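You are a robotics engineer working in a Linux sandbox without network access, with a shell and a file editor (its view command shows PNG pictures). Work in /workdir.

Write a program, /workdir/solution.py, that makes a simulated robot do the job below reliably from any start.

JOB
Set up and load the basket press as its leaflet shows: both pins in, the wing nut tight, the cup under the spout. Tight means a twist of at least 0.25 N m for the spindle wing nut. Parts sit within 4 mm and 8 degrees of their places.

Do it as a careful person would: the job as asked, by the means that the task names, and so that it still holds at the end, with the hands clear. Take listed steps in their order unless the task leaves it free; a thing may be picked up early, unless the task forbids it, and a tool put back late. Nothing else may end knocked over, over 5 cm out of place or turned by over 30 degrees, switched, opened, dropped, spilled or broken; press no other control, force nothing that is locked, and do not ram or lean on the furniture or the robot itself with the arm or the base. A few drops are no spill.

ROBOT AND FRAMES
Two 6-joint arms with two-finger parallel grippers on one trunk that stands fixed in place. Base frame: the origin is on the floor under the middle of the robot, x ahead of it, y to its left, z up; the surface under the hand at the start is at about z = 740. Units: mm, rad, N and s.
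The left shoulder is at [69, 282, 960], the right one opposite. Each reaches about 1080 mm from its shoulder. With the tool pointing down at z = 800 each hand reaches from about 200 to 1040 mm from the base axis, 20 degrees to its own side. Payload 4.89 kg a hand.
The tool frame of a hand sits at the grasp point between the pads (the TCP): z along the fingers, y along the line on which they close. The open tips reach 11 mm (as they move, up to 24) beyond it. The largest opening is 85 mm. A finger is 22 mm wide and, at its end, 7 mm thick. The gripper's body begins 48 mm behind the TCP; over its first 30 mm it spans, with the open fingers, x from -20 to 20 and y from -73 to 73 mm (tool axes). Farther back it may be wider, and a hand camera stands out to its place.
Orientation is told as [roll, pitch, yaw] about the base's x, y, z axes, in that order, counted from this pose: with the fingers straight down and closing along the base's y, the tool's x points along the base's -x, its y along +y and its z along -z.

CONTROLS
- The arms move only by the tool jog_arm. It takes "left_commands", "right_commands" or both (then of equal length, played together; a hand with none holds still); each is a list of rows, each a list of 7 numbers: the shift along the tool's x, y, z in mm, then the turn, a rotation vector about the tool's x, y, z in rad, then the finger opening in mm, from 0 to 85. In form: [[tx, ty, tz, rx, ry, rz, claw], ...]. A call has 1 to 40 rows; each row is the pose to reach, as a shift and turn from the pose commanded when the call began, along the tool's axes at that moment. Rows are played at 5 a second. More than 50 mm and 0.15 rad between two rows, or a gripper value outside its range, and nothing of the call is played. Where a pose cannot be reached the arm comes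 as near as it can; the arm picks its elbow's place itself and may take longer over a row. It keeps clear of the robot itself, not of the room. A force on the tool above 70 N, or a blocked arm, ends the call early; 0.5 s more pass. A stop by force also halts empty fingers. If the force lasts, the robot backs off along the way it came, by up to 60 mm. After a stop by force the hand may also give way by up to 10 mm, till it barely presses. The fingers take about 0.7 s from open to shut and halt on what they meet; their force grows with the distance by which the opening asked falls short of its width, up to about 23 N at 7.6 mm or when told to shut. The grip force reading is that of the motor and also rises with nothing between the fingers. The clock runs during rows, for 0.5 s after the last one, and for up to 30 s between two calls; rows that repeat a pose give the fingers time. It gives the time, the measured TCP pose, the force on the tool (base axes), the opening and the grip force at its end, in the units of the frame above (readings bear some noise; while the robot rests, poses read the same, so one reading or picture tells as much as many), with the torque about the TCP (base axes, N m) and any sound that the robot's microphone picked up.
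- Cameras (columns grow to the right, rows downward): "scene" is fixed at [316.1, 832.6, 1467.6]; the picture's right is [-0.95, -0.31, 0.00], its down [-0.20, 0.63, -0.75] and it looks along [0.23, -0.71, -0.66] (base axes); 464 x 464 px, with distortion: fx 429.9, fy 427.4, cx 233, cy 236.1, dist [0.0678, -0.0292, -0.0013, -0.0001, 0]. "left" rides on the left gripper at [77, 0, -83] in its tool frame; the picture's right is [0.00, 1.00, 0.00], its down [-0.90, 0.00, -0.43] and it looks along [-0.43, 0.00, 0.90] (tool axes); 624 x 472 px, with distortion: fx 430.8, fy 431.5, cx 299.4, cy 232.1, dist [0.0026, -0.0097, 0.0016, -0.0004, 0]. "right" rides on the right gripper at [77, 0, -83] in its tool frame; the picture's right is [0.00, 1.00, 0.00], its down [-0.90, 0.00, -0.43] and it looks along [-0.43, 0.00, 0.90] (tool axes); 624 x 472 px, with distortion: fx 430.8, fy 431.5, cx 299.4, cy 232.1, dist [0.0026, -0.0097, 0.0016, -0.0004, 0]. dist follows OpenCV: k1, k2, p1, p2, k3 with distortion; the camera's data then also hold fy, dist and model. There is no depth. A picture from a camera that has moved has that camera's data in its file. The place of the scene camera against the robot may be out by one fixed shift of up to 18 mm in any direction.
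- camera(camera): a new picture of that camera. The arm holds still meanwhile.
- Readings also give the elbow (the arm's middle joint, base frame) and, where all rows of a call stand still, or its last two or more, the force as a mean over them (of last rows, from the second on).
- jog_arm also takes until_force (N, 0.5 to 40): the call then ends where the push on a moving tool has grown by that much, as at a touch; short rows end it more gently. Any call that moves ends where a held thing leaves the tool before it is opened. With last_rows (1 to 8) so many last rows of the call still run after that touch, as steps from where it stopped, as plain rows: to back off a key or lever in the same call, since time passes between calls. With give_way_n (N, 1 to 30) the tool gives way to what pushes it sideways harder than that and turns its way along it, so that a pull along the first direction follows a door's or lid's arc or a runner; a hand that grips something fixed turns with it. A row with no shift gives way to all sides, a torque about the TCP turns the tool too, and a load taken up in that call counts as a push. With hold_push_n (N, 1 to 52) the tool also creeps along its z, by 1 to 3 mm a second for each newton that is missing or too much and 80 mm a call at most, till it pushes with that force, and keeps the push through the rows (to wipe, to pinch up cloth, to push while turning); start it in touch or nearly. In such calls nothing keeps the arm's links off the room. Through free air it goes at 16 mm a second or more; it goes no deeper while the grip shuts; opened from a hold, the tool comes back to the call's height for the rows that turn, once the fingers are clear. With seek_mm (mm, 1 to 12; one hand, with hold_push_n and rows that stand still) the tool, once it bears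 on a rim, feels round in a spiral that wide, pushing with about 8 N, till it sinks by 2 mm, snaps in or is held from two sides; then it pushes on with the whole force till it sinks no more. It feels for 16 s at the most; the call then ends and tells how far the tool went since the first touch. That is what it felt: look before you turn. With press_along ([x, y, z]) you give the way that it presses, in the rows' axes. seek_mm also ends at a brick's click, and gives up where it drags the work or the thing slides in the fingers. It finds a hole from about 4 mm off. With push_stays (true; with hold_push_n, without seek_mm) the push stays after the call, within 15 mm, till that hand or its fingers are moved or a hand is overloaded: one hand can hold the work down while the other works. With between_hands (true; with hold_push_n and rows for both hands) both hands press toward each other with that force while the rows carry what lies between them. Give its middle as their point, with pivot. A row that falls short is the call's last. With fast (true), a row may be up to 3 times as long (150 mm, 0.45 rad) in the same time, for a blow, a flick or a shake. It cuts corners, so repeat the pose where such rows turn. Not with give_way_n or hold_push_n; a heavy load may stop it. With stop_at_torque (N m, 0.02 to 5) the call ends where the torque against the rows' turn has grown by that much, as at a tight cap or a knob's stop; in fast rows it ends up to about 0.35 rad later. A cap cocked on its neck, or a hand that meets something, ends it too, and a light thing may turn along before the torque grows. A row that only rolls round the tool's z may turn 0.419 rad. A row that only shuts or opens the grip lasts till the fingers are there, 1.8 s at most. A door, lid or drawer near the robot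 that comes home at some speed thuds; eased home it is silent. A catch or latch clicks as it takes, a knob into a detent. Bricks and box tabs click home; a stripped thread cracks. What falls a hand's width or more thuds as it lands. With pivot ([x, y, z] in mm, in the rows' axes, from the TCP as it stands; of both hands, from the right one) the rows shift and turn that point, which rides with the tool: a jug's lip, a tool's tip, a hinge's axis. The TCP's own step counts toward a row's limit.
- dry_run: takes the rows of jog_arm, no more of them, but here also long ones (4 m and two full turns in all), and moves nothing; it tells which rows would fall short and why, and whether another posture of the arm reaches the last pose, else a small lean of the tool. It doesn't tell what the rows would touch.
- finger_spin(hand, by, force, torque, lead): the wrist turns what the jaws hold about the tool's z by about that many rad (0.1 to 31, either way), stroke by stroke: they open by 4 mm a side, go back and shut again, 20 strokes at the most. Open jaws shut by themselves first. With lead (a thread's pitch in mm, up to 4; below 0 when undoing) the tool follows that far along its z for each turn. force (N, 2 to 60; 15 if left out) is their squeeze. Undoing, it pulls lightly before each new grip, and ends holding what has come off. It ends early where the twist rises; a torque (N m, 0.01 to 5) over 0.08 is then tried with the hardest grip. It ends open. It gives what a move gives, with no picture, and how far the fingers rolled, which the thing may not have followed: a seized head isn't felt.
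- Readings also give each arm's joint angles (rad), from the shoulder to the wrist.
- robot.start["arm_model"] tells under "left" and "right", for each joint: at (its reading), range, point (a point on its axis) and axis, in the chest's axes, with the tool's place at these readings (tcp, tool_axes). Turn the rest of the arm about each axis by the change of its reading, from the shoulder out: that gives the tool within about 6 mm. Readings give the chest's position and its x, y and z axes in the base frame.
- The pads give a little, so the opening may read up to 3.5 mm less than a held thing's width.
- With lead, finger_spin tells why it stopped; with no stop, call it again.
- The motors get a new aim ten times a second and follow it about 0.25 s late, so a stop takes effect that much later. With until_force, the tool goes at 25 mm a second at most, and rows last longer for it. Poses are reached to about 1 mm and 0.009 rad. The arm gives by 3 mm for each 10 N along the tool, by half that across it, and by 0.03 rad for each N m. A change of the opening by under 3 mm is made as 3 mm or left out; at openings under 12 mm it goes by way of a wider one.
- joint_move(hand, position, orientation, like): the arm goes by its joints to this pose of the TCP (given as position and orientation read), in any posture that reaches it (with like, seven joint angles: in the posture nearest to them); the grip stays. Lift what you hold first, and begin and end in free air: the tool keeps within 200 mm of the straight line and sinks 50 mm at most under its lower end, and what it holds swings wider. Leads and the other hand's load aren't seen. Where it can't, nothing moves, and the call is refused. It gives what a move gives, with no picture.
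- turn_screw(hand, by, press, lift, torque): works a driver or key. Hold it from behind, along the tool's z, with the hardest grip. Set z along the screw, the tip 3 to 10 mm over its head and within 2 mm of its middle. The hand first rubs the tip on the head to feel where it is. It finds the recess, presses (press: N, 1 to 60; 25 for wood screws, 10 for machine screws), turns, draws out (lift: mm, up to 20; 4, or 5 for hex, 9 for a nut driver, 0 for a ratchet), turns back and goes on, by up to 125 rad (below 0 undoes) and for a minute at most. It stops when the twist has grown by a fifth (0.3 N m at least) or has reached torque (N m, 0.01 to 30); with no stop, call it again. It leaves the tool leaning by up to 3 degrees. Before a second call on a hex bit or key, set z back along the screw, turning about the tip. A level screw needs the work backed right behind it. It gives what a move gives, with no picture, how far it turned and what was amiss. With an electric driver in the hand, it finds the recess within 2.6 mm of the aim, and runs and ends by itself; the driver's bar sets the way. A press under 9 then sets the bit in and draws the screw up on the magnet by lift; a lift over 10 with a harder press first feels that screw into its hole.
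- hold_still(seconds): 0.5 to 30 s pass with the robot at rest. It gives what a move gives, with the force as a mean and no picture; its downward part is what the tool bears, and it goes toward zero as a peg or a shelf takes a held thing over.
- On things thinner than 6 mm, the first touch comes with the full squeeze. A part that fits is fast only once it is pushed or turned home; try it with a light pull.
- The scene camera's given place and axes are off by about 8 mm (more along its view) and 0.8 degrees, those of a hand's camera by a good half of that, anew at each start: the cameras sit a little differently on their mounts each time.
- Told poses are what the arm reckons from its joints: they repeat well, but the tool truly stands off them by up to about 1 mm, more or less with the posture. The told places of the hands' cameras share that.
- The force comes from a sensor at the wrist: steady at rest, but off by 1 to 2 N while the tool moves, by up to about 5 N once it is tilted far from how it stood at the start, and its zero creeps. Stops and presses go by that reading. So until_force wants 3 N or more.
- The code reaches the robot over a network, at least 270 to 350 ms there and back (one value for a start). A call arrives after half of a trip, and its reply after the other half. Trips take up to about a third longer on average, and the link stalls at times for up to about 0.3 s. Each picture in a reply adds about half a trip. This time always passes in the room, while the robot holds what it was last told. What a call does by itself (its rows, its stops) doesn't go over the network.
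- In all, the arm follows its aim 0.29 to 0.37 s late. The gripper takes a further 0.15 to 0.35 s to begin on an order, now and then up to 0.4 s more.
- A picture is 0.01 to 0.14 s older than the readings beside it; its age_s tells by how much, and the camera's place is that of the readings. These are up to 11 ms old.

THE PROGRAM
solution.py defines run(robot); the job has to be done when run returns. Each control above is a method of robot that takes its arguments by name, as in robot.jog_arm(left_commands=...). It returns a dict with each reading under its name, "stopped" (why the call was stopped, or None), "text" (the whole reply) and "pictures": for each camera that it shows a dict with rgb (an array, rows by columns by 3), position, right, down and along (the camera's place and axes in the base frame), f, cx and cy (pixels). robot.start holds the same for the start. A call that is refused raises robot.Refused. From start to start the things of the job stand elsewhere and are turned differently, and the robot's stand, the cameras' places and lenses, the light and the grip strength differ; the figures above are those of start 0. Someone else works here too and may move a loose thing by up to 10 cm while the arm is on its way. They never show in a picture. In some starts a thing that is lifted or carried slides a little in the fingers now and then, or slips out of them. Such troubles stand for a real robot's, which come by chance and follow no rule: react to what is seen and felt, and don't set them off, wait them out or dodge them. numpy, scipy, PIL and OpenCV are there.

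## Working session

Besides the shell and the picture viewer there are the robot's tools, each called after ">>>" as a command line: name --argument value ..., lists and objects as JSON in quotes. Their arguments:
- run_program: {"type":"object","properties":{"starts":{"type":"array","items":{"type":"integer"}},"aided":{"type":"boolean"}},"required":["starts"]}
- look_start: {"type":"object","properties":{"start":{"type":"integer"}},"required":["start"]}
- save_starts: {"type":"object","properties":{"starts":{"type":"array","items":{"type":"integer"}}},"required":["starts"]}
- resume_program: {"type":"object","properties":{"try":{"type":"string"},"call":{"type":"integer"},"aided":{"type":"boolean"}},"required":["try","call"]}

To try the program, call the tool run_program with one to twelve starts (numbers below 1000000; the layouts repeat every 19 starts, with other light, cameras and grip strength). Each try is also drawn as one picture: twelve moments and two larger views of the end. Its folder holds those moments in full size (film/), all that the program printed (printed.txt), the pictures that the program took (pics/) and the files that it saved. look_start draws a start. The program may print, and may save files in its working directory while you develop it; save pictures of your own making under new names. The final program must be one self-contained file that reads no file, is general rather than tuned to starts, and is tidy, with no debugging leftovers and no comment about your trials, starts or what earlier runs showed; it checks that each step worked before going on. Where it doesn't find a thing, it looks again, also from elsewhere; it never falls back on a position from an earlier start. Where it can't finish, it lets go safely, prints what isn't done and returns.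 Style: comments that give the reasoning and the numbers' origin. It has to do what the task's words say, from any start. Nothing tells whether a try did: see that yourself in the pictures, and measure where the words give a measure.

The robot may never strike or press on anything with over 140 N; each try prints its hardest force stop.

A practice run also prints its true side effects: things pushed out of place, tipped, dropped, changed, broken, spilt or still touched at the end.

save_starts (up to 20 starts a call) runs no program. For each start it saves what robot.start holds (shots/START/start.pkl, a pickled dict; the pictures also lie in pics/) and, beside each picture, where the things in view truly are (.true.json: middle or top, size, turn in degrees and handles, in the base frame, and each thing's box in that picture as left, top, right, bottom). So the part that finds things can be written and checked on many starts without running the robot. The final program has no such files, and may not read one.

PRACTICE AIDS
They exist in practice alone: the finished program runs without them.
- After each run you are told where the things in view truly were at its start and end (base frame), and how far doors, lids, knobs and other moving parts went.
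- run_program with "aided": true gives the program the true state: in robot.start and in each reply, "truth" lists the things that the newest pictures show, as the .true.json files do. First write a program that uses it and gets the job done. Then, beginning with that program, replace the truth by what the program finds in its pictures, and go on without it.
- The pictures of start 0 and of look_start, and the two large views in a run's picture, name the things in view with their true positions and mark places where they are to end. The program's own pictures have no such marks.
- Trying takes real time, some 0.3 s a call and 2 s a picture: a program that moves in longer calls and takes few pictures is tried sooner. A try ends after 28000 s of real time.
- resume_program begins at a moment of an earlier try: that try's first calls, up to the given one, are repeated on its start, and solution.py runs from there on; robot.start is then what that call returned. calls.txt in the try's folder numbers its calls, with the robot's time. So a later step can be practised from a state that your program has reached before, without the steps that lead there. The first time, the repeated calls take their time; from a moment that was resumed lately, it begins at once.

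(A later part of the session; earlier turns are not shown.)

```bash
cd /workdir && cat src/d_vision.py src/e_find.py
```

```text
# --------------------------------------------------------------------------------------
# Seeing: a shape's pose is fitted to the edges in pictures.
# --------------------------------------------------------------------------------------
EDGE_FLOOR = 4.0  # grey levels per pixel: a weaker slope is grain or a soft shadow
HUE_WEIGHTS = (50, 0, 150)  # turn a tint into about as many grey levels


def tint(colour):
    """Brightness, redness and blueness as logarithms, so that light and cast only add to them."""
    red, green, blue = np.moveaxis(np.log(np.maximum(colour, 0) + 8.0), -1, 0)
    return np.stack([(red + green + blue) / 3, red - green, blue - green], -1)


class Lens:
    """How a camera truly sits, against the place that is told for it, and how it sees the table."""

    def __init__(self):
        self.offset, self.wood = np.eye(4), np.zeros(3)


class View:
    """A picture, its camera, and the robot's own parts that stand in it."""

    def __init__(self, picture, lens, blockers=()):
        self.lens, self.blockers = lens, list(blockers)
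        self.image = cv2.GaussianBlur(np.asarray(picture["rgb"], np.float32), (0, 0), 0.7)
        self.size = np.array(self.image.shape[1::-1])
        self.focal = np.array([picture["f"], picture.get("fy", picture["f"])], float)
        self.centre = np.array([picture["cx"], picture["cy"]], float)
        self.bend = np.array(picture.get("dist", np.zeros(5)), float)
        u, _, vt = np.linalg.svd(np.array([picture[axis] for axis in ("right", "down", "along")], float).T)
        self.told = np.eye(4)
        self.told[:3, :3], self.told[:3, 3] = u @ vt, picture["position"]

    @property
    def pose(self):
        return self.told @ self.lens.offset

    @property
    def eye(self):
        return self.pose[:3, 3]

    def coarser(self, times):
        """This view with pixels that are so many times as wide."""
        view = copy.copy(self)
        view.image = cv2.resize(self.image, None, fx=1 / times, fy=1 / times, interpolation=cv2.INTER_AREA)
        view.size = np.array(view.image.shape[1::-1])
        view.focal, view.centre = self.focal / times, (self.centre + 0.5) / times - 0.5
        return view

    def project(self, points):
        local = apply(inv(self.pose), points)
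        depth = np.maximum(local[..., 2], 1e-3)
        x, y = local[..., 0] / depth, local[..., 1] / depth
        r2 = np.minimum(x * x + y * y, 1.5)  # the lens model folds back far outside the picture
        k1, k2, p1, p2, k3 = self.bend
        radial = 1 + r2 * (k1 + r2 * (k2 + r2 * k3))
        inside = r2 < 1.5
        bent = np.stack([x * radial + inside * (2 * p1 * x * y + p2 * (r2 + 2 * x * x)),
                         y * radial + inside * (p1 * (r2 + 2 * y * y) + 2 * p2 * x * y)], -1)
        return bent * self.focal + self.centre

    def frames(self, pixels, border=3):
        return ((pixels > border) & (pixels < self.size - 1 - border)).all(-1)

    def shows(self, points, others=()):
        """Which points lie in the picture and behind none of the (shape, pose) pairs."""
        shown = self.frames(self.project(points))
        for shape, T in self.blockers + list(others):
            if shown.any():
                back = inv(T)
                shown[shown] = ~shape.hides(apply(back, points[shown]), apply(back, self.eye))
        return shown

    def open_pixels(self, others=()):
        """A mask of the picture without its border, the fingers and the given (shape, pose) pairs."""
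        mask = np.pad(np.ones(self.size[::-1] - 2, np.uint8), 1)
        for shape, T in self.blockers + list(others):
            for solid in shape.solids:
                corners = apply(T, [(*xy, z) for xy in solid.outline for z, _ in solid.levels])
                rods = np.linspace(corners[:, None], corners[None], 5).reshape(-1, 3)
                ahead = rods[apply(inv(self.pose), rods)[:, 2] > 10]
                if len(ahead):
                    pixels = np.clip(self.project(ahead), -2e4, 2e4).astype(np.int32)
                    cv2.fillConvexPoly(mask, cv2.convexHull(pixels), 0)
        return cv2.erode(mask, np.ones((7, 7), np.uint8))

    def tints(self, points):
        """The tints at rows of points, against the table's."""
        return tint(self.sample(self.project(points))) - self.lens.wood

    def sample(self, pixels):
        return cv2.remap(self.image, pixels.astype(np.float32), None, cv2.INTER_CUBIC,
                         borderMode=cv2.BORDER_REPLICATE)


class Edges:
    """A shape's edge points in one view, with the picture's slope across each of them."""
    STEP = 0.5  # pixels

    def __init__(self, view, shape, T, reach, others=()):
        index = shape.seen_from(apply(inv(T), view.eye))
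        index = index[::len(index) // 900 + 1]
        points = apply(T, shape.points[index])
        pixels = view.project(points)
        along = view.project(points + shape.along[index] @ T[:3, :3].T) - pixels
        camera = view.pose
        local = apply(inv(camera), points)
        scale = view.focal[0] / np.maximum(local[:, 2], 1)
        # An edge that points at the camera says nothing.
        keep = view.shows(points, others) & (np.linalg.norm(along, axis=1) > 0.2 * scale)
        self.points, self.count = points[keep], int(keep.sum())
        pixels, along, local = pixels[keep], unit(along[keep]), local[keep]
        across = along[:, ::-1] * (1, -1)
        # How many pixels the edge moves across itself for 1 mm along each base axis.
        lean = -(across * local[:, :2]).sum(1) / local[:, 2]
        self.pull = np.c_[across, lean] @ camera[:3, :3].T * scale[keep, None]
        self.offsets = np.arange(-reach, reach + self.STEP / 2, self.STEP)
        self.slope = np.zeros((self.count, len(self.offsets)))
        if self.count:
            spots = np.arange(-reach - self.STEP, reach + 1.5 * self.STEP, self.STEP)
            line = pixels[:, None] + across[:, None] * spots[:, None]
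            colours = sum(view.sample(line + k * along[:, None]) for k in (-1, 0, 1)) / 3
            if shape.by_hue:
                colours = tint(colours) * HUE_WEIGHTS
            self.slope = np.linalg.norm(colours[:, 2:] - colours[:, :-2], axis=2)
        self.peaks = np.zeros(self.slope.shape, bool)
        middle = self.slope[:, 1:-1]
        self.peaks[:, 1:-1] = (middle >= self.slope[:, :-2]) & (middle > self.slope[:, 2:]) & (middle > EDGE_FLOOR)
        self.strength = self.peaks * self.slope ** 2 / (self.slope ** 2 + (2.5 * EDGE_FLOOR) ** 2)

    def jacobian(self, frame):
        """Pixels across each edge per shift and turn of the shape along the axes of a frame."""
        return np.hstack([self.pull @ frame[:3, :3],
                          np.cross(self.points - frame[:3, 3], self.pull) @ frame[:3, :3]])

    def nearest(self, width):
        """Offset (pixels) and strength of the likeliest edge at each point."""
        best = (self.strength * np.exp(-0.5 * (self.offsets / width) ** 2)).argmax(1)
        k, rows = np.clip(best, 1, len(self.offsets) - 2), np.arange(self.count)
        a, b, c = (self.slope[rows, k + i] for i in (-1, 0, 1))
        fine = np.clip(0.5 * (a - c) / np.minimum(a - 2 * b + c, -1e-6), -1, 1)
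        return self.offsets[k] + fine * self.STEP, self.strength[rows, best]


def nudged(T, frame, twist):
    """The pose shifted and turned along the axes of a frame."""
    return frame @ pose(twist[:3], twist[3:]) @ inv(frame) @ T


def robust_solve(jacobian, offsets, weights, width, spread, drift=0.0):
    """Least squares that ignores offsets far over width; spread and drift are the prior."""
    step = np.zeros(jacobian.shape[1])
    for _ in range(6):
        # Neighbouring points share their errors, so each counts a quarter.
        w = 0.25 * weights / (1 + ((offsets - jacobian @ step) / width) ** 2) ** 2
        step = np.linalg.solve(jacobian.T @ (jacobian * w[:, None]) + np.diag(spread ** -2.0),
                               jacobian.T @ (w * offsets) - drift / spread ** 2)
    return step


def coarse_search(edges, frame, spread):
    """The twist within about two spreads that lays most of the shape on edges."""
    jacobian = np.vstack([e.jacobian(frame) for e in edges])
    strength = np.vstack([e.strength for e in edges])
    thin = len(jacobian) // 400 + 1
    jacobian, strength = jacobian[::thin], strength[::thin]
    rng, rows = np.random.default_rng(0), np.arange(len(jacobian))
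    tries = np.zeros((1, 6))
    for scatter, blur in ((1.0, 2.5), (0.4, 2.0), (0.2, 1.3), (0.08, 0.9)):
        soft = ndimage.gaussian_filter1d(strength, blur / Edges.STEP, axis=1, mode="constant")
        soft = np.minimum(soft * 2.5 * blur / Edges.STEP, 1)
        soft[:, [0, -1]] = 0
        tries = np.vstack([tries, tries[rng.integers(len(tries), size=2000)]
                           + rng.normal(size=(2000, 6)) * spread * scatter])
        cells = np.rint((tries @ jacobian.T - edges[0].offsets[0]) / Edges.STEP).astype(int)
        scores = soft[rows, np.clip(cells, 0, soft.shape[1] - 1)].mean(1)
        tries = tries[np.argsort(0.002 * ((tries / spread) ** 2).sum(1) - scores)[:25]]
    return tries[0]


def fit(shape, guess, views, spread, others=(), axes=None):
    """The shape's pose near a guess, and the share of its edges that the pictures bear out.

    spread: how far off the guess may be (3 x mm, 3 x rad) along the axes of the pose
    `axes`, or else along the base's axes through the shape's middle.
    """
    spread = np.array(spread, float)
    frame = pose(apply(guess, shape.middle)) if axes is None else axes
    if shape.by_hue:  # hue is grainy and cloth is lumpy: a pixel need not be finer than 0.9 mm
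        views = [view.coarser(max(1.0, 0.9 * view.focal[0] / np.linalg.norm(view.eye - frame[:3, 3]))) for view in views]
    edges = [Edges(view, shape, guess, 1, others) for view in views]
    views = [view for view, e in zip(views, edges) if e.count >= 12]
    if not views:
        return guess, 0.0
    swing = np.concatenate([np.linalg.norm(e.jacobian(frame) * spread, axis=1) for e in edges if e.count])
    reach = float(np.clip(np.ceil(2.5 * np.percentile(swing, 80)), 4, 45))
    twist = coarse_search([Edges(view, shape, guess, reach, others) for view in views], frame, spread)
    for reach in (4, 3, 2.5, 2.5):
        edges = [Edges(view, shape, nudged(guess, frame, twist), reach, others) for view in views]
        offsets, weights = np.hstack([e.nearest(reach / 2) for e in edges])
        twist = twist + robust_solve(np.vstack([e.jacobian(frame) for e in edges]), offsets, weights,
                                     reach / 2.5, spread, twist)
    support = (weights * np.exp(-0.5 * offsets ** 2)).sum() / max(len(offsets), 12)
    return nudged(guess, frame, twist), float(support)


def calibrate(press, views, reaches):
    """Fit the press's pose and each camera's offset together; returns the pose and its support."""
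    lenses = list({id(view.lens): view.lens for view in views}.values())
    # The press stands level; a camera is off by some 5 mm and half a degree.
    spread = np.array([50, 50, 2, 1e-5, 1e-5, 1] + [6, 6, 6, 0.012, 0.012, 0.012] * len(lenses))
    for reach in reaches:
        frame, blocks, found = pose(press[:3, 3]), [], []
        for view in views:
            edges = Edges(view, PRESS, press, reach)
            block = np.zeros((edges.count, len(spread)))
            block[:, :6] = edges.jacobian(frame)
            column = 6 + 6 * lenses.index(view.lens)
            block[:, column:column + 6] = -edges.jacobian(view.pose)
            blocks.append(block)
            found.append(edges.nearest(reach / 2))
        offsets, weights = np.hstack(found)
        drift = np.concatenate([np.zeros(6)] + [np.r_[lens.offset[:3, 3], turn_of(lens.offset)] for lens in lenses])
        step = robust_solve(np.vstack(blocks), offsets, weights, reach / 2, spread, drift)
        press = nudged(press, frame, step[:6])
        for lens, twist in zip(lenses, step[6:].reshape(-1, 6)):
            lens.offset = lens.offset @ pose(twist[:3], twist[3:])
    return press, float((weights * np.exp(-0.5 * offsets ** 2)).sum() / max(len(offsets), 12))


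# --------------------------------------------------------------------------------------
# Finding: the pictures are laid out as maps of level planes, and each kind's outline is
# slid and turned over the maps of the heights at which its edges lie.
# --------------------------------------------------------------------------------------
class Kind:
    """A sort of thing: its shape, how it rests on the table, and how often it repeats in a turn.

    patches: points on it, with the tint that they show against the table's and its scatter.
    """

    def __init__(self, name, shape, patches, repeats=1, rest=np.eye(4), cell=2.0):
        self.name, self.shape, self.patches = name, shape, patches
        self.repeats, self.rest, self.cell = repeats, rest, cell
        seen = shape.seen_from(apply(inv(rest), 3000 * UP))
        points, along = apply(rest, shape.points[seen]), shape.along[seen] @ rest[:3, :3].T
        points[:, 2] = np.round(points[:, 2] / (3 * cell)) * 3 * cell
        share = (points[:, 2] == points[:, 2:]).mean(1)
        keep = (np.abs(along[:, 2]) < 0.5) & (share > 0.1)  # level edges, at the main heights
        self.points, self.headings = points[keep], np.arctan2(along[keep, 1], along[keep, 0])

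    def likeness(self, poses, views, masks):
        """From 0 to 1 for each pose: how well the colours there suit this kind."""
        poses, result = np.array(poses), 1.0
        for spots, middle, scatter in self.patches:
            points = np.einsum("nij,kj->nki", poses[:, :3, :3], spots) + poses[:, None, :3, 3]
            total, count = 0.03, 0.1  # what no view shows is in doubt
            for view, mask in zip(views, masks):
                seen = cv2.remap(mask, view.project(points).astype(np.float32), None, cv2.INTER_NEAREST)
                misfit = (((view.tints(points) - middle) / scatter) ** 2).sum(2)
                total, count = total + (seen / (1 + misfit / 12) ** 2).mean(1), count + seen.mean(1)
            result = result * total / count
        return result ** (1 / len(self.patches))


def ring(radius, z, sweep=np.pi, y=0.0, count=10):
    return np.c_[arc(radius, -sweep, sweep, (0, y), count), np.full(count, z)]


def half_kind(name, lug_top, lug_tint):
    lugs = np.vstack([ring(5.8, lug_top, y=y) for y in (-POST_Y, POST_Y)])
    return Kind(name, basket_half(lug_top), [(lugs, lug_tint, (0.2, 0.06, 0.06))], cell=3.0)


# The tints are medians over hand pictures in many lights. Glossy things scatter widely.
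GREY, GREY_SCATTER = (-0.18, 0.13), (0.05, 0.05)
BLACK_HALF = half_kind("black-hooped half", BLACK_LUG_TOP, (-0.35, -0.11, 0.11))
SILVER_HALF = half_kind("silver-hooped half", SILVER_LUG_TOP, (0.55, -0.2, 0.17))
MASH_BAG = Kind("mash bag", BAG, [(ring(radius, BAG_HEIGHT, 1.1), (-0.3, 0.2, 0.27), (0.2, 0.07, 0.04))
                                  for radius in (20, 36)], cell=3.0)
HALF_MOON = Kind("half-moon board", BOARD, [(ring(30, BOARD_HEIGHT, 1.3), (0.45, -0.12, 0), (0.17, 0.06, 0.08))], cell=3.0)
PRESS_BLOCK = Kind("press block", BLOCK, [(np.linspace((-28, 0, 26), (28, 0, 26), 9), (-0.1, -0.05, 0.07), (0.4, 0.09, 0.06))]
                   + [(np.linspace((-30, y, 0), (30, y, 0), 9), (-0.2, 0, 0), (0.4, 0.06, 0.06)) for y in (-30, 30)], 2)
THRUST_PLATE = Kind("thrust plate", PLATE, [(ring(27, 8), (0.1, 0.38, 0.11), (0.35, 0.22, 0.05))], 0)
WING_NUT = Kind("wing nut", NUT, [(ring(11, 22), (-0.3, *GREY), (0.35, *GREY_SCATTER))], 2)
MUST_CUP = Kind("cup", CUP, [(ring(12, 32), (0.2, *GREY), (0.3, *GREY_SCATTER))], 0)
BASKET_PIN = Kind("pin", PIN, [(np.linspace((-2, -4, 9), (-2, 4, 9), 7), (0.2, 0, -0.45), (0.3, 0.1, 0.17)),
                               (np.linspace((0, 0, -24), (0, 0, -6), 7), (0.45, *GREY), (0.3, *GREY_SCATTER))],
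                  rest=pose((0, 0, 7), (0, np.pi / 2, 0)))
PIN_HOLDER = Kind("pin block", PIN_BLOCK, [(ring(12, 22), (0.42, -0.1, -0.03), (0.17, 0.06, 0.08))], 2)
THE_PRESS = Kind("press", PRESS, [(ring(40, FLOOR), (0.1, 0.4, 0.11), (0.4, 0.3, 0.08))], cell=5.0)
EASEL_REST = pose((-96.5, 0, 0), (np.pi / 2, 0, 0))


def best_turns(maps, points, values, cell, period):
    """Slide and turn points over the maps of their heights; per cell, the best sum and its yaw.

    values(yaw) gives the vector that each point is multiplied with.
    """
    radius = np.linalg.norm(points[:, :2], axis=1).max()
    half, turns = int(radius / cell) + 2, int(period * radius / (2 * cell)) + 1
    maps = {z: cv2.copyMakeBorder(field, *[half] * 4, cv2.BORDER_CONSTANT) for z, field in maps.items()}
    best, best_yaw = -np.inf, 0.0
    for yaw in np.arange(turns) * period / turns:
        cells, weights, score = np.rint(turned(points[:, :2], yaw) / cell).astype(int) + half, values(yaw), 0
        for z, field in maps.items():
            pattern, here = np.zeros((2 * half + 1, 2 * half + 1, *field.shape[2:]), np.float32), points[:, 2] == z
            np.add.at(pattern, tuple(cells[here].T), weights[here])
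            score = score + cv2.matchTemplate(field, pattern, cv2.TM_CCORR) / len(points)
        best, best_yaw = np.maximum(best, score), np.where(score > best, yaw, best_yaw)
    return best, best_yaw


class Chart:
    """Bird's-eye maps of the part of the table between two corners, made from several views."""

    def __init__(self, views, low, high, table, others=()):
        self.views, self.low, self.high, self.table, self.others = views, low, high, table, others
        self.masks = [view.open_pixels(others) for view in views]
        self.layers = {}

    def grid(self, cell, height=0.0):
        x, y = np.meshgrid(*(np.arange(self.low[k], self.high[k], cell) for k in (0, 1)), indexing="ij")
        return np.dstack([x, y, np.full(x.shape, self.table + height)])

    def laid_out(self, images, cell, height):
        """Each view's image on the plane at that height, and where on it the view has sight."""
        points = self.grid(cell, height)
        for view, image, mask in zip(self.views, images, self.masks):
            pixels = view.project(points).astype(np.float32)
            blur = 0.35 * cell * view.focal[0] / max(view.eye[2] - points[0, 0, 2], 100)
            yield (cv2.remap(cv2.GaussianBlur(image, (0, 0), blur), pixels, None, cv2.INTER_LINEAR),
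                   cv2.erode(cv2.remap(mask, pixels, None, cv2.INTER_NEAREST), None))

    def edges(self, cell, height):
        """Per cell the edge there, as a vector at twice its angle and at most 1 long."""
        if (cell, height) not in self.layers:
            total, count = 0, 0
            for colour, seen in self.laid_out([view.image for view in self.views], cell, height):
                x, y = (cv2.Sobel(colour, -1, *order, scale=1 / 8) for order in ((0, 1), (1, 0)))
                edge = np.dstack([(y * y - x * x).sum(2), -2 * (x * y).sum(2)])
                edge /= np.linalg.norm(edge, axis=2, keepdims=True) + (2.5 * EDGE_FLOOR) ** 2
                total, count = total + edge * seen[..., None], count + seen[..., None]
            self.layers[cell, height] = (total / np.maximum(count, 1)).astype(np.float32)
        return self.layers[cell, height]

    def matches(self, kind):
        """Poses of a kind on the table that suit the edges and the colours, the likeliest first."""
        def doubled(yaw):
            return np.c_[np.cos(2 * (kind.headings + yaw)), np.sin(2 * (kind.headings + yaw))]

        maps = {z: self.edges(kind.cell, z) for z in set(kind.points[:, 2])}
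        best, yaws = best_turns(maps, kind.points, doubled, kind.cell, kind.repeats and 2 * np.pi / kind.repeats)
        peaks = np.nonzero((best == ndimage.maximum_filter(best, 3)) & (best > 0.08))
        poses = [flat(*place, yaw) @ kind.rest for place, yaw in zip(self.grid(kind.cell)[peaks], yaws[peaks])]
        if not poses:
            return []
        scores = best[peaks] * kind.likeness(poses, self.views, self.masks)
        return [poses[k] for k in np.argsort(-scores)[:300] if scores[k] > 0.4 * scores.max()]

    def find(self, kind, others):
        """(quality, pose) of what looks like a kind and overlaps none of the others, the best first."""
        tried, found = [], []
        for guess in self.matches(kind):
            repeated = any(d < 10 and a < 0.3 for d, a in (gap(guess, T) for T in tried))
            if len(tried) < 10 and not repeated and not overlaps(kind.shape, guess, others):
                tried.append(guess)
                T, support = fit(kind.shape, guess, self.views, (1.5 * kind.cell, 1.5 * kind.cell, 0.01, 1e-5, 1e-5, 0.12), others)
                found.append((support * kind.likeness([T], self.views, self.masks)[0] ** 0.5, T))
        kept = []
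        for quality, T in sorted(found, key=lambda pair: -pair[0]):
            if not overlaps(kind.shape, T, others + [(kind.shape, U) for _, U in kept]):
                kept.append((quality, T))
        return kept

    def easel(self):
        """The pose of an easel that covers white paper and has table round it, or None."""
        cell, images = 10.0, []
        for view in self.views:
            bright, red, blue = np.moveaxis(tint(view.image) - view.lens.wood, -1, 0)
            paper, warm = (bright > 0.1) & (red < -0.14) & (blue > 0.09), (red > -0.08) & (blue < 0.07)
            images.append(np.float32(paper - 2.0 * warm))
        spots = [(x, 0) for x in range(10, 190, 35)] + [(z * 150 / 265, z) for z in (40, 80, 120, 160, 200, 250)]
        on = [(x, z, y) for x, z in spots for y in range(-200, 201, 20)]
        beside = [(x, 0, y) for x in (-15, 208) for y in range(-200, 201, 20)]
        beside += [(x, z, y) for x, z in spots for y in (-225, 225)]
        points, signs = np.round(apply(EASEL_REST, on + beside)), np.repeat((1, -1), (len(on), len(beside)))
        maps = {z: np.clip(sum(votes * seen for votes, seen in self.laid_out(images, cell, z)), -1, 1)
                for z in set(points[:, 2])}
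        best, yaws = best_turns(maps, points, lambda yaw: signs, cell, 2 * np.pi)
        peak = np.unravel_index(best.argmax(), best.shape)
        if best[peak] < 0.18:  # the table round any patch that is hidden gives about 0.1
            return None
        # The paper does not tell front from back; the edges do.
        fits = [fit(EASEL, flat(*self.grid(cell)[peak], yaws[peak] + turn) @ EASEL_REST, self.views,
                    (10, 10, 0.01, 1e-5, 1e-5, 0.05), self.others) for turn in (0, np.pi)]
        return max(fits, key=lambda pair: pair[1])[0]

    def bare(self, cell=4.0):
        """The places on the table, and how far from each the nearest edge or strange colour is."""
        odd, plain = 0, 0
        for view, (colour, seen) in zip(self.views, self.laid_out([view.image for view in self.views], cell, 0)):
            tints = tint(colour) - view.lens.wood
            slope = np.hypot(*np.gradient(tints[..., 0]))
            strange = (np.abs(tints[..., 1:]).max(2) > 0.09) | (slope > 0.1)
            odd, plain = odd + seen * strange, plain + seen * ~strange
        return self.grid(cell), ndimage.distance_transform_edt(np.pad(plain > odd, 1))[1:-1, 1:-1] * cell


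def overlaps(shape, T, others):
    """Whether a good part of the shape would lie in one of the (shape, pose) pairs, or the reverse."""
    def sunk(distances):
        return (distances < -1.5).mean() > 0.1 or (distances < 2).mean() > 0.5

    return any(sunk(a.distance(apply(D, b.points[::5])))
               for other, U in others
               if np.linalg.norm(apply(T, shape.middle) - apply(U, other.middle)) < shape.radius + other.radius
               for a, b, D in ((shape, other, inv(T) @ U), (other, shape, inv(U) @ T)))


def learn_wood(views, table):
    """Note each camera's tint of the table, which fills most of what it sees."""
    spots = np.array([(x, y, table) for x in range(400, 900, 10) for y in range(-450, 450, 10)])
    for lens in {view.lens for view in views}:
        seen = [view.sample(view.project(spots)[None])[0][view.shows(spots)] for view in views if view.lens is lens]
        lens.wood = tint(np.median(np.vstack(seen), 0))
```

```bash
cd /workdir && cat src/f_body.py src/g_arm.py
```

```text
# --------------------------------------------------------------------------------------
# The robot's body: gripper outline (measured from pictures of one hand) and arm geometry.
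# --------------------------------------------------------------------------------------
WIDE = 85.0
FINGER = Shape(Solid(box(-11.5, 11.5, 0, 7.5), -38, 0.5, edges=""),
               Solid(box(-11.5, 11.5, 7, 14), -38, -5, edges=""),
               Solid(box(-16, 16, -2, 34), -58, -34, edges=""))


def tip_reach(opening):
    """How far the fingertips stand past the TCP: they swing on a 57 mm link, from 11 to 24.7."""
    return np.sqrt(57.15 ** 2 - (opening / 2 - 5.2) ** 2) - 32.4


def finger_poses(opening):
    return [flat(yaw=turn) @ pose((0, opening / 2, tip_reach(opening))) for turn in (0, np.pi)]


def beads(a, b, radius, spacing=None):
    """Balls (x, y, z, radius) that fill the rod from a to b."""
    a, b = np.array(a, float), np.array(b, float)
    count = int(np.linalg.norm(b - a) / (spacing or 0.7 * radius)) + 2
    return np.c_[np.linspace(a, b, count), np.full(count, float(radius))]


@functools.lru_cache(maxsize=None)
def gripper_balls(opening):
    """The gripper as balls in the tool's frame; the radii hold a margin, none at the pads."""
    y, tip = opening / 2, tip_reach(opening)
    knuckle = (66 - 0.08 * (WIDE - opening), -88 + 0.27 * (WIDE - opening))
    side = [beads((x, y + dy, tip), (x, y + dy, tip - 37), 0, 5)
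            for x in (-11, -5.5, 0, 5.5, 11) for dy in (0, 7)]
    side += [beads((x, y + 13, tip - 7), (x, y + 13, tip - 37), 0.5, 6) for x in (-8, 0, 8)]
    for x in (-1, 1):
        side += [beads((7 * x, y + 7, tip - 44), (7 * x, y + 25, tip - 48), 8.5),
                 beads((7 * x, y + 25, tip - 48), (7 * x, *knuckle), 8.5),
                 beads((8 * x, y + 7, tip - 44), (13 * x, 13, -77), 8.5)]
    side += [beads((0, 6, -66), (0, 26, -84), 19)]
    side = np.vstack(side)
    return np.vstack([side, side * (1, -1, 1, 1), beads((0, 0, -125), (0, 0, -200), 44),
                      beads((-36, 0, -100), (-36, 0, -110), 26), beads((45, 0, -118), (82, 0, -100), 22)])


class Kinematics:
    """A six-joint arm with an offset wrist, in the posture it starts in (elbow up)."""

    def __init__(self, model, chest, outward):
        points = apply(chest, model["point"])
        self.base, self.outward = points[0], outward
        self.limits = np.array(model["range"], float)[[0, 1, 3, 4, 5, 6]]
        self.shoulder_in = np.linalg.norm(points[1] - points[0])
        self.wrist_in = np.linalg.norm(points[5] - points[4])
        self.forearm = np.linalg.norm(points[4] - points[3])
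        across = unit(points[0] - points[1])
        self.elbow_in = (points[0] - points[3]) @ across
        self.upper_arm = np.linalg.norm(np.cross(points[3] - points[1], across))
        axis = chest[:3, :3] @ np.array(model["axis"][5], float)
        tcp = apply(chest, model["tcp"])
        self.wrist_link = abs((points[6] - points[5]) @ axis)
        self.tool_length = np.linalg.norm(np.cross(tcp - points[5], axis))

    def _frame(self, heading):
        return np.array([np.cos(heading), np.sin(heading), 0]), np.array([-np.sin(heading), np.cos(heading), 0])

    def solve(self, T, slack=0.05):
        """Joint angles for a tool pose, or None if it lies out of reach or near a joint's end."""
        axis = T[:3, 2]
        wrist = T[:3, 3] - self.tool_length * axis - self.base
        offset, distance = self.elbow_in + self.wrist_in, np.hypot(wrist[0], wrist[1])
        if distance < 1.5 * offset:
            return None
        heading = np.arctan2(wrist[1], wrist[0]) + self.outward * np.arcsin(offset / distance)
        ahead, left = self._frame(heading)
        swing = np.arccos(np.clip(-self.outward * axis @ left, -1, 1))
        if not 0.35 < swing < np.pi - 0.35:  # the wrist is singular with the tool along `left`
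            return None
        link = unit(np.cross(axis, left))
        forward, rise = (wrist - self.wrist_link * link) @ ahead, (wrist - self.wrist_link * link)[2]
        bend = (forward ** 2 + rise ** 2 - self.upper_arm ** 2 - self.forearm ** 2) / (2 * self.upper_arm * self.forearm)
        if not -1 < bend < np.cos(0.2 + slack):  # an arm almost straight follows badly
            return None
        elbow = np.arccos(bend)
        shoulder = np.arctan2(forward, rise) - np.arctan2(self.forearm * np.sin(elbow),
                                                          self.upper_arm + self.forearm * bend)
        pitch = np.arctan2(-link[2], link @ ahead)
        roll = np.arctan2(np.cross(-link, T[:3, 0]) @ axis, -link @ T[:3, 0])
        joints = np.array([-self.outward * heading, shoulder, elbow, shoulder + elbow - pitch, swing,
                           -self.outward * roll])
        inside = (joints > self.limits[:, 0] + slack) & (joints < self.limits[:, 1] - slack)
        return joints if inside.all() else None

    def chain(self, joints):
        """Elbow, the three wrist points, the sideways direction and the tool's pose."""
        ahead, left = self._frame(-self.outward * joints[0])
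        inward = -self.outward * left
        shoulder, fore, pitch = joints[1], joints[1] + joints[2], joints[1] + joints[2] - joints[3]
        elbow = self.base + self.elbow_in * inward + self.upper_arm * (np.sin(shoulder) * ahead + np.cos(shoulder) * UP)
        first = elbow + self.forearm * (np.sin(fore) * ahead + np.cos(fore) * UP)
        second = first + self.wrist_in * inward
        link = np.cos(pitch) * ahead - np.sin(pitch) * UP
        third = second + self.wrist_link * link
        axis = np.sin(joints[4]) * np.cross(left, link) + np.cos(joints[4]) * inward
        T = np.eye(4)
        T[:3] = np.c_[-link, np.cross(link, axis), axis, third + self.tool_length * axis]
        return elbow, first, second, third, inward, T @ flat(yaw=-self.outward * joints[5])

    def tool(self, joints):
        return self.chain(joints)[-1]

    def balls(self, joints):
        """The arm as balls, each some 8 mm thicker than its link; the first rows are the wrist's."""
        elbow, first, second, third, inward, T = self.chain(joints)
        link, upper = unit(third - second), elbow + (self.shoulder_in - self.elbow_in) * inward
        wrist = np.vstack([beads(second - 20 * link, third, 50), beads(third - 20 * T[:3, 2], third + 40 * T[:3, 2], 48),
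                           beads(first - 15 * inward, second, 50)])
        links = np.vstack([beads(elbow, first, 52), beads(elbow, upper + 15 * inward, 68),
                           beads(upper, self.base + self.shoulder_in * inward, 66),
                           beads(self.base + self.shoulder_in * inward, self.base, 72),
                           beads(self.base, self.base - 160 * UP, 80)])
        return wrist, links


# --------------------------------------------------------------------------------------
# Moving: what stands in the way, and arms that go round it.
# --------------------------------------------------------------------------------------
FAR = 40.0  # clearances are only worked out up to this
TRAVEL_MARGIN = 15.0


class Trouble(Exception):
    """A step did not work out; the caller may try it another way."""


class Lost(Trouble):
    """A thing is no longer where it was thought to be."""

    def __init__(self, thing, message):
        super().__init__(message)
        self.thing = thing


class Thing:
    """Something on the table, with the pose at which it was last seen or left."""

    def __init__(self, shape, T, kind=None, margin=0.0):
        self.shape, self.pose, self.kind, self.margin = shape, T, kind, margin
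        self.place = None  # the place in the press that it fills

    @property
    def middle(self):
        return apply(self.pose, self.shape.middle)

    def balls(self):
        points = self.shape.points[::len(self.shape.points) // 200 + 1]
        return np.c_[points, np.zeros(len(points))]


def moved(T, balls):
    return np.c_[apply(T, balls[:, :3]), balls[:, 3]]


def ball_gap(a, b):
    return (cdist(a[:, :3], b[:, :3]) - a[:, 3:] - b[:, 3]).min()


class World:
    def __init__(self, table):
        self.table = table
        self.unseen = 290.0  # till the table is surveyed, anything may stand a leaflet high on it
        self.things, self.press = [], None

    def clearance(self, balls, ignore=(), table=True):
        """The least distance of the balls from the table and from the things on it."""
        points, radii = balls[:, :3], balls[:, 3]
        least = FAR
        if table:
            over = points[:, 0] > 200  # the table begins in front of the robot's stand
            least = (points[over, 2] - radii[over]).min(initial=np.inf) - self.table - self.unseen
        for thing in self.things:
            if thing not in ignore:
                near = np.linalg.norm(points - thing.middle, axis=1) - radii < thing.shape.radius + FAR
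                if near.any():
                    distance = thing.shape.distance(apply(inv(thing.pose), points[near]))
                    least = min(least, (distance - radii[near]).min() - thing.margin)
        return min(least, FAR)

    def bulk(self, ignore=()):
        return [(thing.shape, thing.pose) for thing in self.things if thing not in ignore]


class Arm:
    def __init__(self, robot, side, world):
        self.robot, self.side, self.world = robot, side, world
        self.outward = 1 if side == "left" else -1
        chest = pose(robot.start["chest position"])
        chest[:3, :3] = np.array(robot.start["chest axes"]).T
        self.kinematics = Kinematics(robot.start["arm_model"][side], chest, self.outward)
        self.lens, self.other = Lens(), None
        self.held, self.hold, self.grasp = None, None, None  # hold: its pose in the tool's frame
        self.note(robot.start)
        self.aim, self.asked_opening = self.tool, WIDE  # what was last commanded
        self.mount = inv(self.tool) @ View(robot.start["pictures"][side], self.lens).told

    # ---- readings and pictures
    def note(self, reply):
        def reading(name):
            return np.array(reply[f"{self.side}_{name}"], float)

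        self.tool = pose(reading("position"), Rotation.from_euler("xyz", reading("orientation")).as_rotvec()) @ TOOL_DOWN
        self.joints = reading("joint angles")[[0, 1, 3, 4, 5, 6]]
        self.force, self.torque = reading("force"), reading("wrist_torque")
        self.opening, self.squeeze = float(reading("opening")), float(reading("grasp_force"))
        self.stopped = reply["stopped"]
        if self.held:
            self.held.pose = self.tool @ self.hold

    def fingers(self):
        return [(FINGER, self.tool @ T) for T in finger_poses(min(self.opening, WIDE))]

    def look(self):
        picture = self.robot.camera(camera=self.side)["pictures"][self.side]
        return View(picture, self.lens, self.fingers() + self.other.fingers())

    def aimed(self, target, distance, heading=0.0, slant=0.0):
        """The tool pose from which the camera sees the target, slanting by that much toward heading."""
        camera = flat(*target, heading) @ pose(turn=(0, -slant, 0)) @ TOOL_DOWN @ flat(z=-distance, yaw=np.pi / 2)
        return camera @ inv(self.mount @ self.lens.offset)

    # ---- plain moves
    def send(self, poses, opening=None, **options):
        """Play tool poses as rows; returns why it stopped early, if it did."""
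        if opening is not None:
            self.asked_opening = float(np.clip(opening, 0, WIDE))
        poses = list(poses)
        while poses:
            rows = []
            while poses and len(rows) < 40:
                step = inv(self.aim) @ poses[0]
                if rows and np.linalg.norm(turn_of(step)) > 3.1416:  # a rotation vector wraps at pi
                    break
                rows.append([*map(float, step[:3, 3]), *map(float, turn_of(step)), self.asked_opening])
                last = poses.pop(0)
            reply = self.robot.jog_arm(**{f"{self.side}_commands": rows}, **options)
            self.note(reply)
            self.other.note(reply)
            self.aim = self.tool if self.stopped or "hold_push_n" in options else last
            if self.held and self.opening < self.grasp.width / 2:
                thing, self.held = self.held, None
                raise Lost(thing, f"the {thing.kind.name} slipped out of the fingers")
            if self.stopped:
                break
        return self.stopped

    def line(self, goal, step=25.0, opening=None, **options):
        distance, angle = gap(self.aim, goal)
        count = int(max(distance / step, angle / 0.12)) + 1
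        return self.send([between(self.aim, goal, (k + 1) / count) for k in range(count)], opening, **options)

    def rise(self, *heights):
        """Go straight up through these heights, one row each."""
        self.send([shifted(self.aim, height * UP) for height in heights])

    def grip(self, opening):
        self.send([self.aim] * 2, opening)

    # ---- planned moves
    def body(self):
        """This arm as balls, for the other one to keep off."""
        return np.vstack([*self.kinematics.balls(self.joints), beads(self.tool[:3, 3], apply(self.tool, (0, 0, -110)), 100)])

    def clearance(self, path, opening, load=None, ignore=()):
        """The least clearance along a list of joint angles; load: balls in the tool's frame."""
        gripper, other = gripper_balls(round(opening)), self.other.body()
        balls, least = [], FAR
        for joints in path:
            wrist, links = self.kinematics.balls(joints)
            T = self.kinematics.tool(joints)
            hand = moved(T, gripper if load is None else np.vstack([gripper, load]))
            bulky = hand[hand[:, 3] > 8]
            least = min(least, ball_gap(bulky, links) + 10, ball_gap(np.vstack([bulky, wrist, links]), other))
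            balls += [hand, wrist, links]
        return min(least, self.world.clearance(np.vstack(balls), (self.held, *ignore)))

    def room(self, T, opening, ignore=()):
        """The clearance at one tool pose, as if the other arm were away; the tips may near the table."""
        joints = self.kinematics.solve(T, slack=0.12)
        if joints is None:
            return -np.inf
        hand, (wrist, links) = moved(T, gripper_balls(round(opening))), self.kinematics.balls(joints)
        bulky = hand[hand[:, 3] > 8]
        if hand[:, 2].min() < self.world.table + 0.4:
            return -np.inf
        return min(ball_gap(bulky, links) + 10, self.world.clearance(np.vstack([bulky, wrist, links]), ignore),
                   self.world.clearance(hand[hand[:, 3] <= 8], ignore, table=False))

    def sweep(self, start, end, step, turn):
        """Joint angles from start to end, so close that the tool moves by step and turn at most."""
        tools = [self.kinematics.tool(joints) for joints in np.linspace(start, end, 7)]
        count = 6 * max(max(d / step, a / turn) for d, a in map(gap, tools, tools[1:]))
        return np.linspace(start, end, int(count) + 2)

    def route(self, goal, opening):
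        """A short chain of joint angles to the goal that keeps clear of everything."""
        solve, load = self.kinematics.solve, moved(self.hold, self.held.balls()) if self.held else None
        ends = [self.joints, solve(goal, slack=0.0)]
        if ends[1] is None:
            raise Trouble("a pose lies out of reach")
        margins = [min(TRAVEL_MARGIN, self.clearance([end], opening, load) - 1) for end in ends]
        if margins[1] < -1:
            raise Trouble("a pose is not clear")
        nodes, blocked, free = list(ends), set(), set()
        rng = np.random.default_rng(1)
        for scatter in (0, 0.15, 0.3, 0.5):
            # Waypoints: raised, and where the reach gives out drawn in toward the shoulder.
            for share, rise in itertools.product((0, 0.5, 1), (50, 110, 180, 260, 340)):
                T = self.kinematics.tool(ends[0] + share * (ends[1] - ends[0]) + rng.normal(size=6) * scatter)
                back = unit((self.kinematics.base - T[:3, 3]) * (1, 1, 0))
                options = (solve(shifted(T, rise * UP + pull * back)) for pull in (0, 60, 130, 220))
                joints = next((option for option in options if option is not None), None)
                if joints is not None and self.clearance([joints], opening, load) > TRAVEL_MARGIN:
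                    nodes.append(joints)
            places = np.array([self.kinematics.tool(joints)[:3, 3] for joints in nodes])
            costs = cdist(places, places) + 60 * cdist(nodes, nodes) + 30
            while True:
                chain = cheapest_chain(costs, blocked)
                if chain is None:
                    break
                for leg in zip(chain, chain[1:]):
                    if leg not in free:
                        margin = min([TRAVEL_MARGIN] + [margins[k] for k in leg if k < 2])
                        path = self.sweep(nodes[leg[0]], nodes[leg[1]], 15, 0.12)
                        if self.clearance(path, opening, load) < margin:
                            blocked.add(leg)
                            break
                        free.add(leg)
                else:
                    return [nodes[k] for k in chain]
        raise Trouble("no clear way")

    def travel(self, goal, opening=None):
        opening = self.asked_opening if opening is None else opening
        chain = self.route(goal, self.opening if self.held else max(opening, self.opening))
        step = 30 if self.held else 45  # a row may be 50 mm and 0.15 rad
        path = np.vstack([self.sweep(a, b, step, 0.13)[1:] for a, b in zip(chain, chain[1:])])
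        poses = [self.aim] + [self.kinematics.tool(joints) for joints in path]
        # Ease in and out.
        poses = [between(poses[0], poses[1], 0.35)] + poses[1:-1] + [between(poses[-2], goal, 0.7), goal]
        self.send(poses, opening)
        if self.stopped or gap(self.tool, goal)[0] > 12:
            raise Trouble(f"the {self.side} arm did not get there ({self.stopped})")
        # Rows count from the commanded pose, which is not told after a stop. In free air the
        # reading lies within half a millimetre of it, which keeps the aim from drifting.
        self.aim = between(self.aim, self.tool, 0.5)


def cheapest_chain(costs, blocked):
    """Dijkstra from node 0 to node 1, leaving out the blocked legs."""
    queue, done = [(0.0, (0,))], set()
    while queue:
        cost, chain = heapq.heappop(queue)
        here = chain[-1]
        if here == 1:
            return chain
        if here not in done:
            done.add(here)
            for there in range(len(costs)):
                if there not in done and (here, there) not in blocked:
                    heapq.heappush(queue, (cost + costs[here, there], chain + (there,)))
    return None
```

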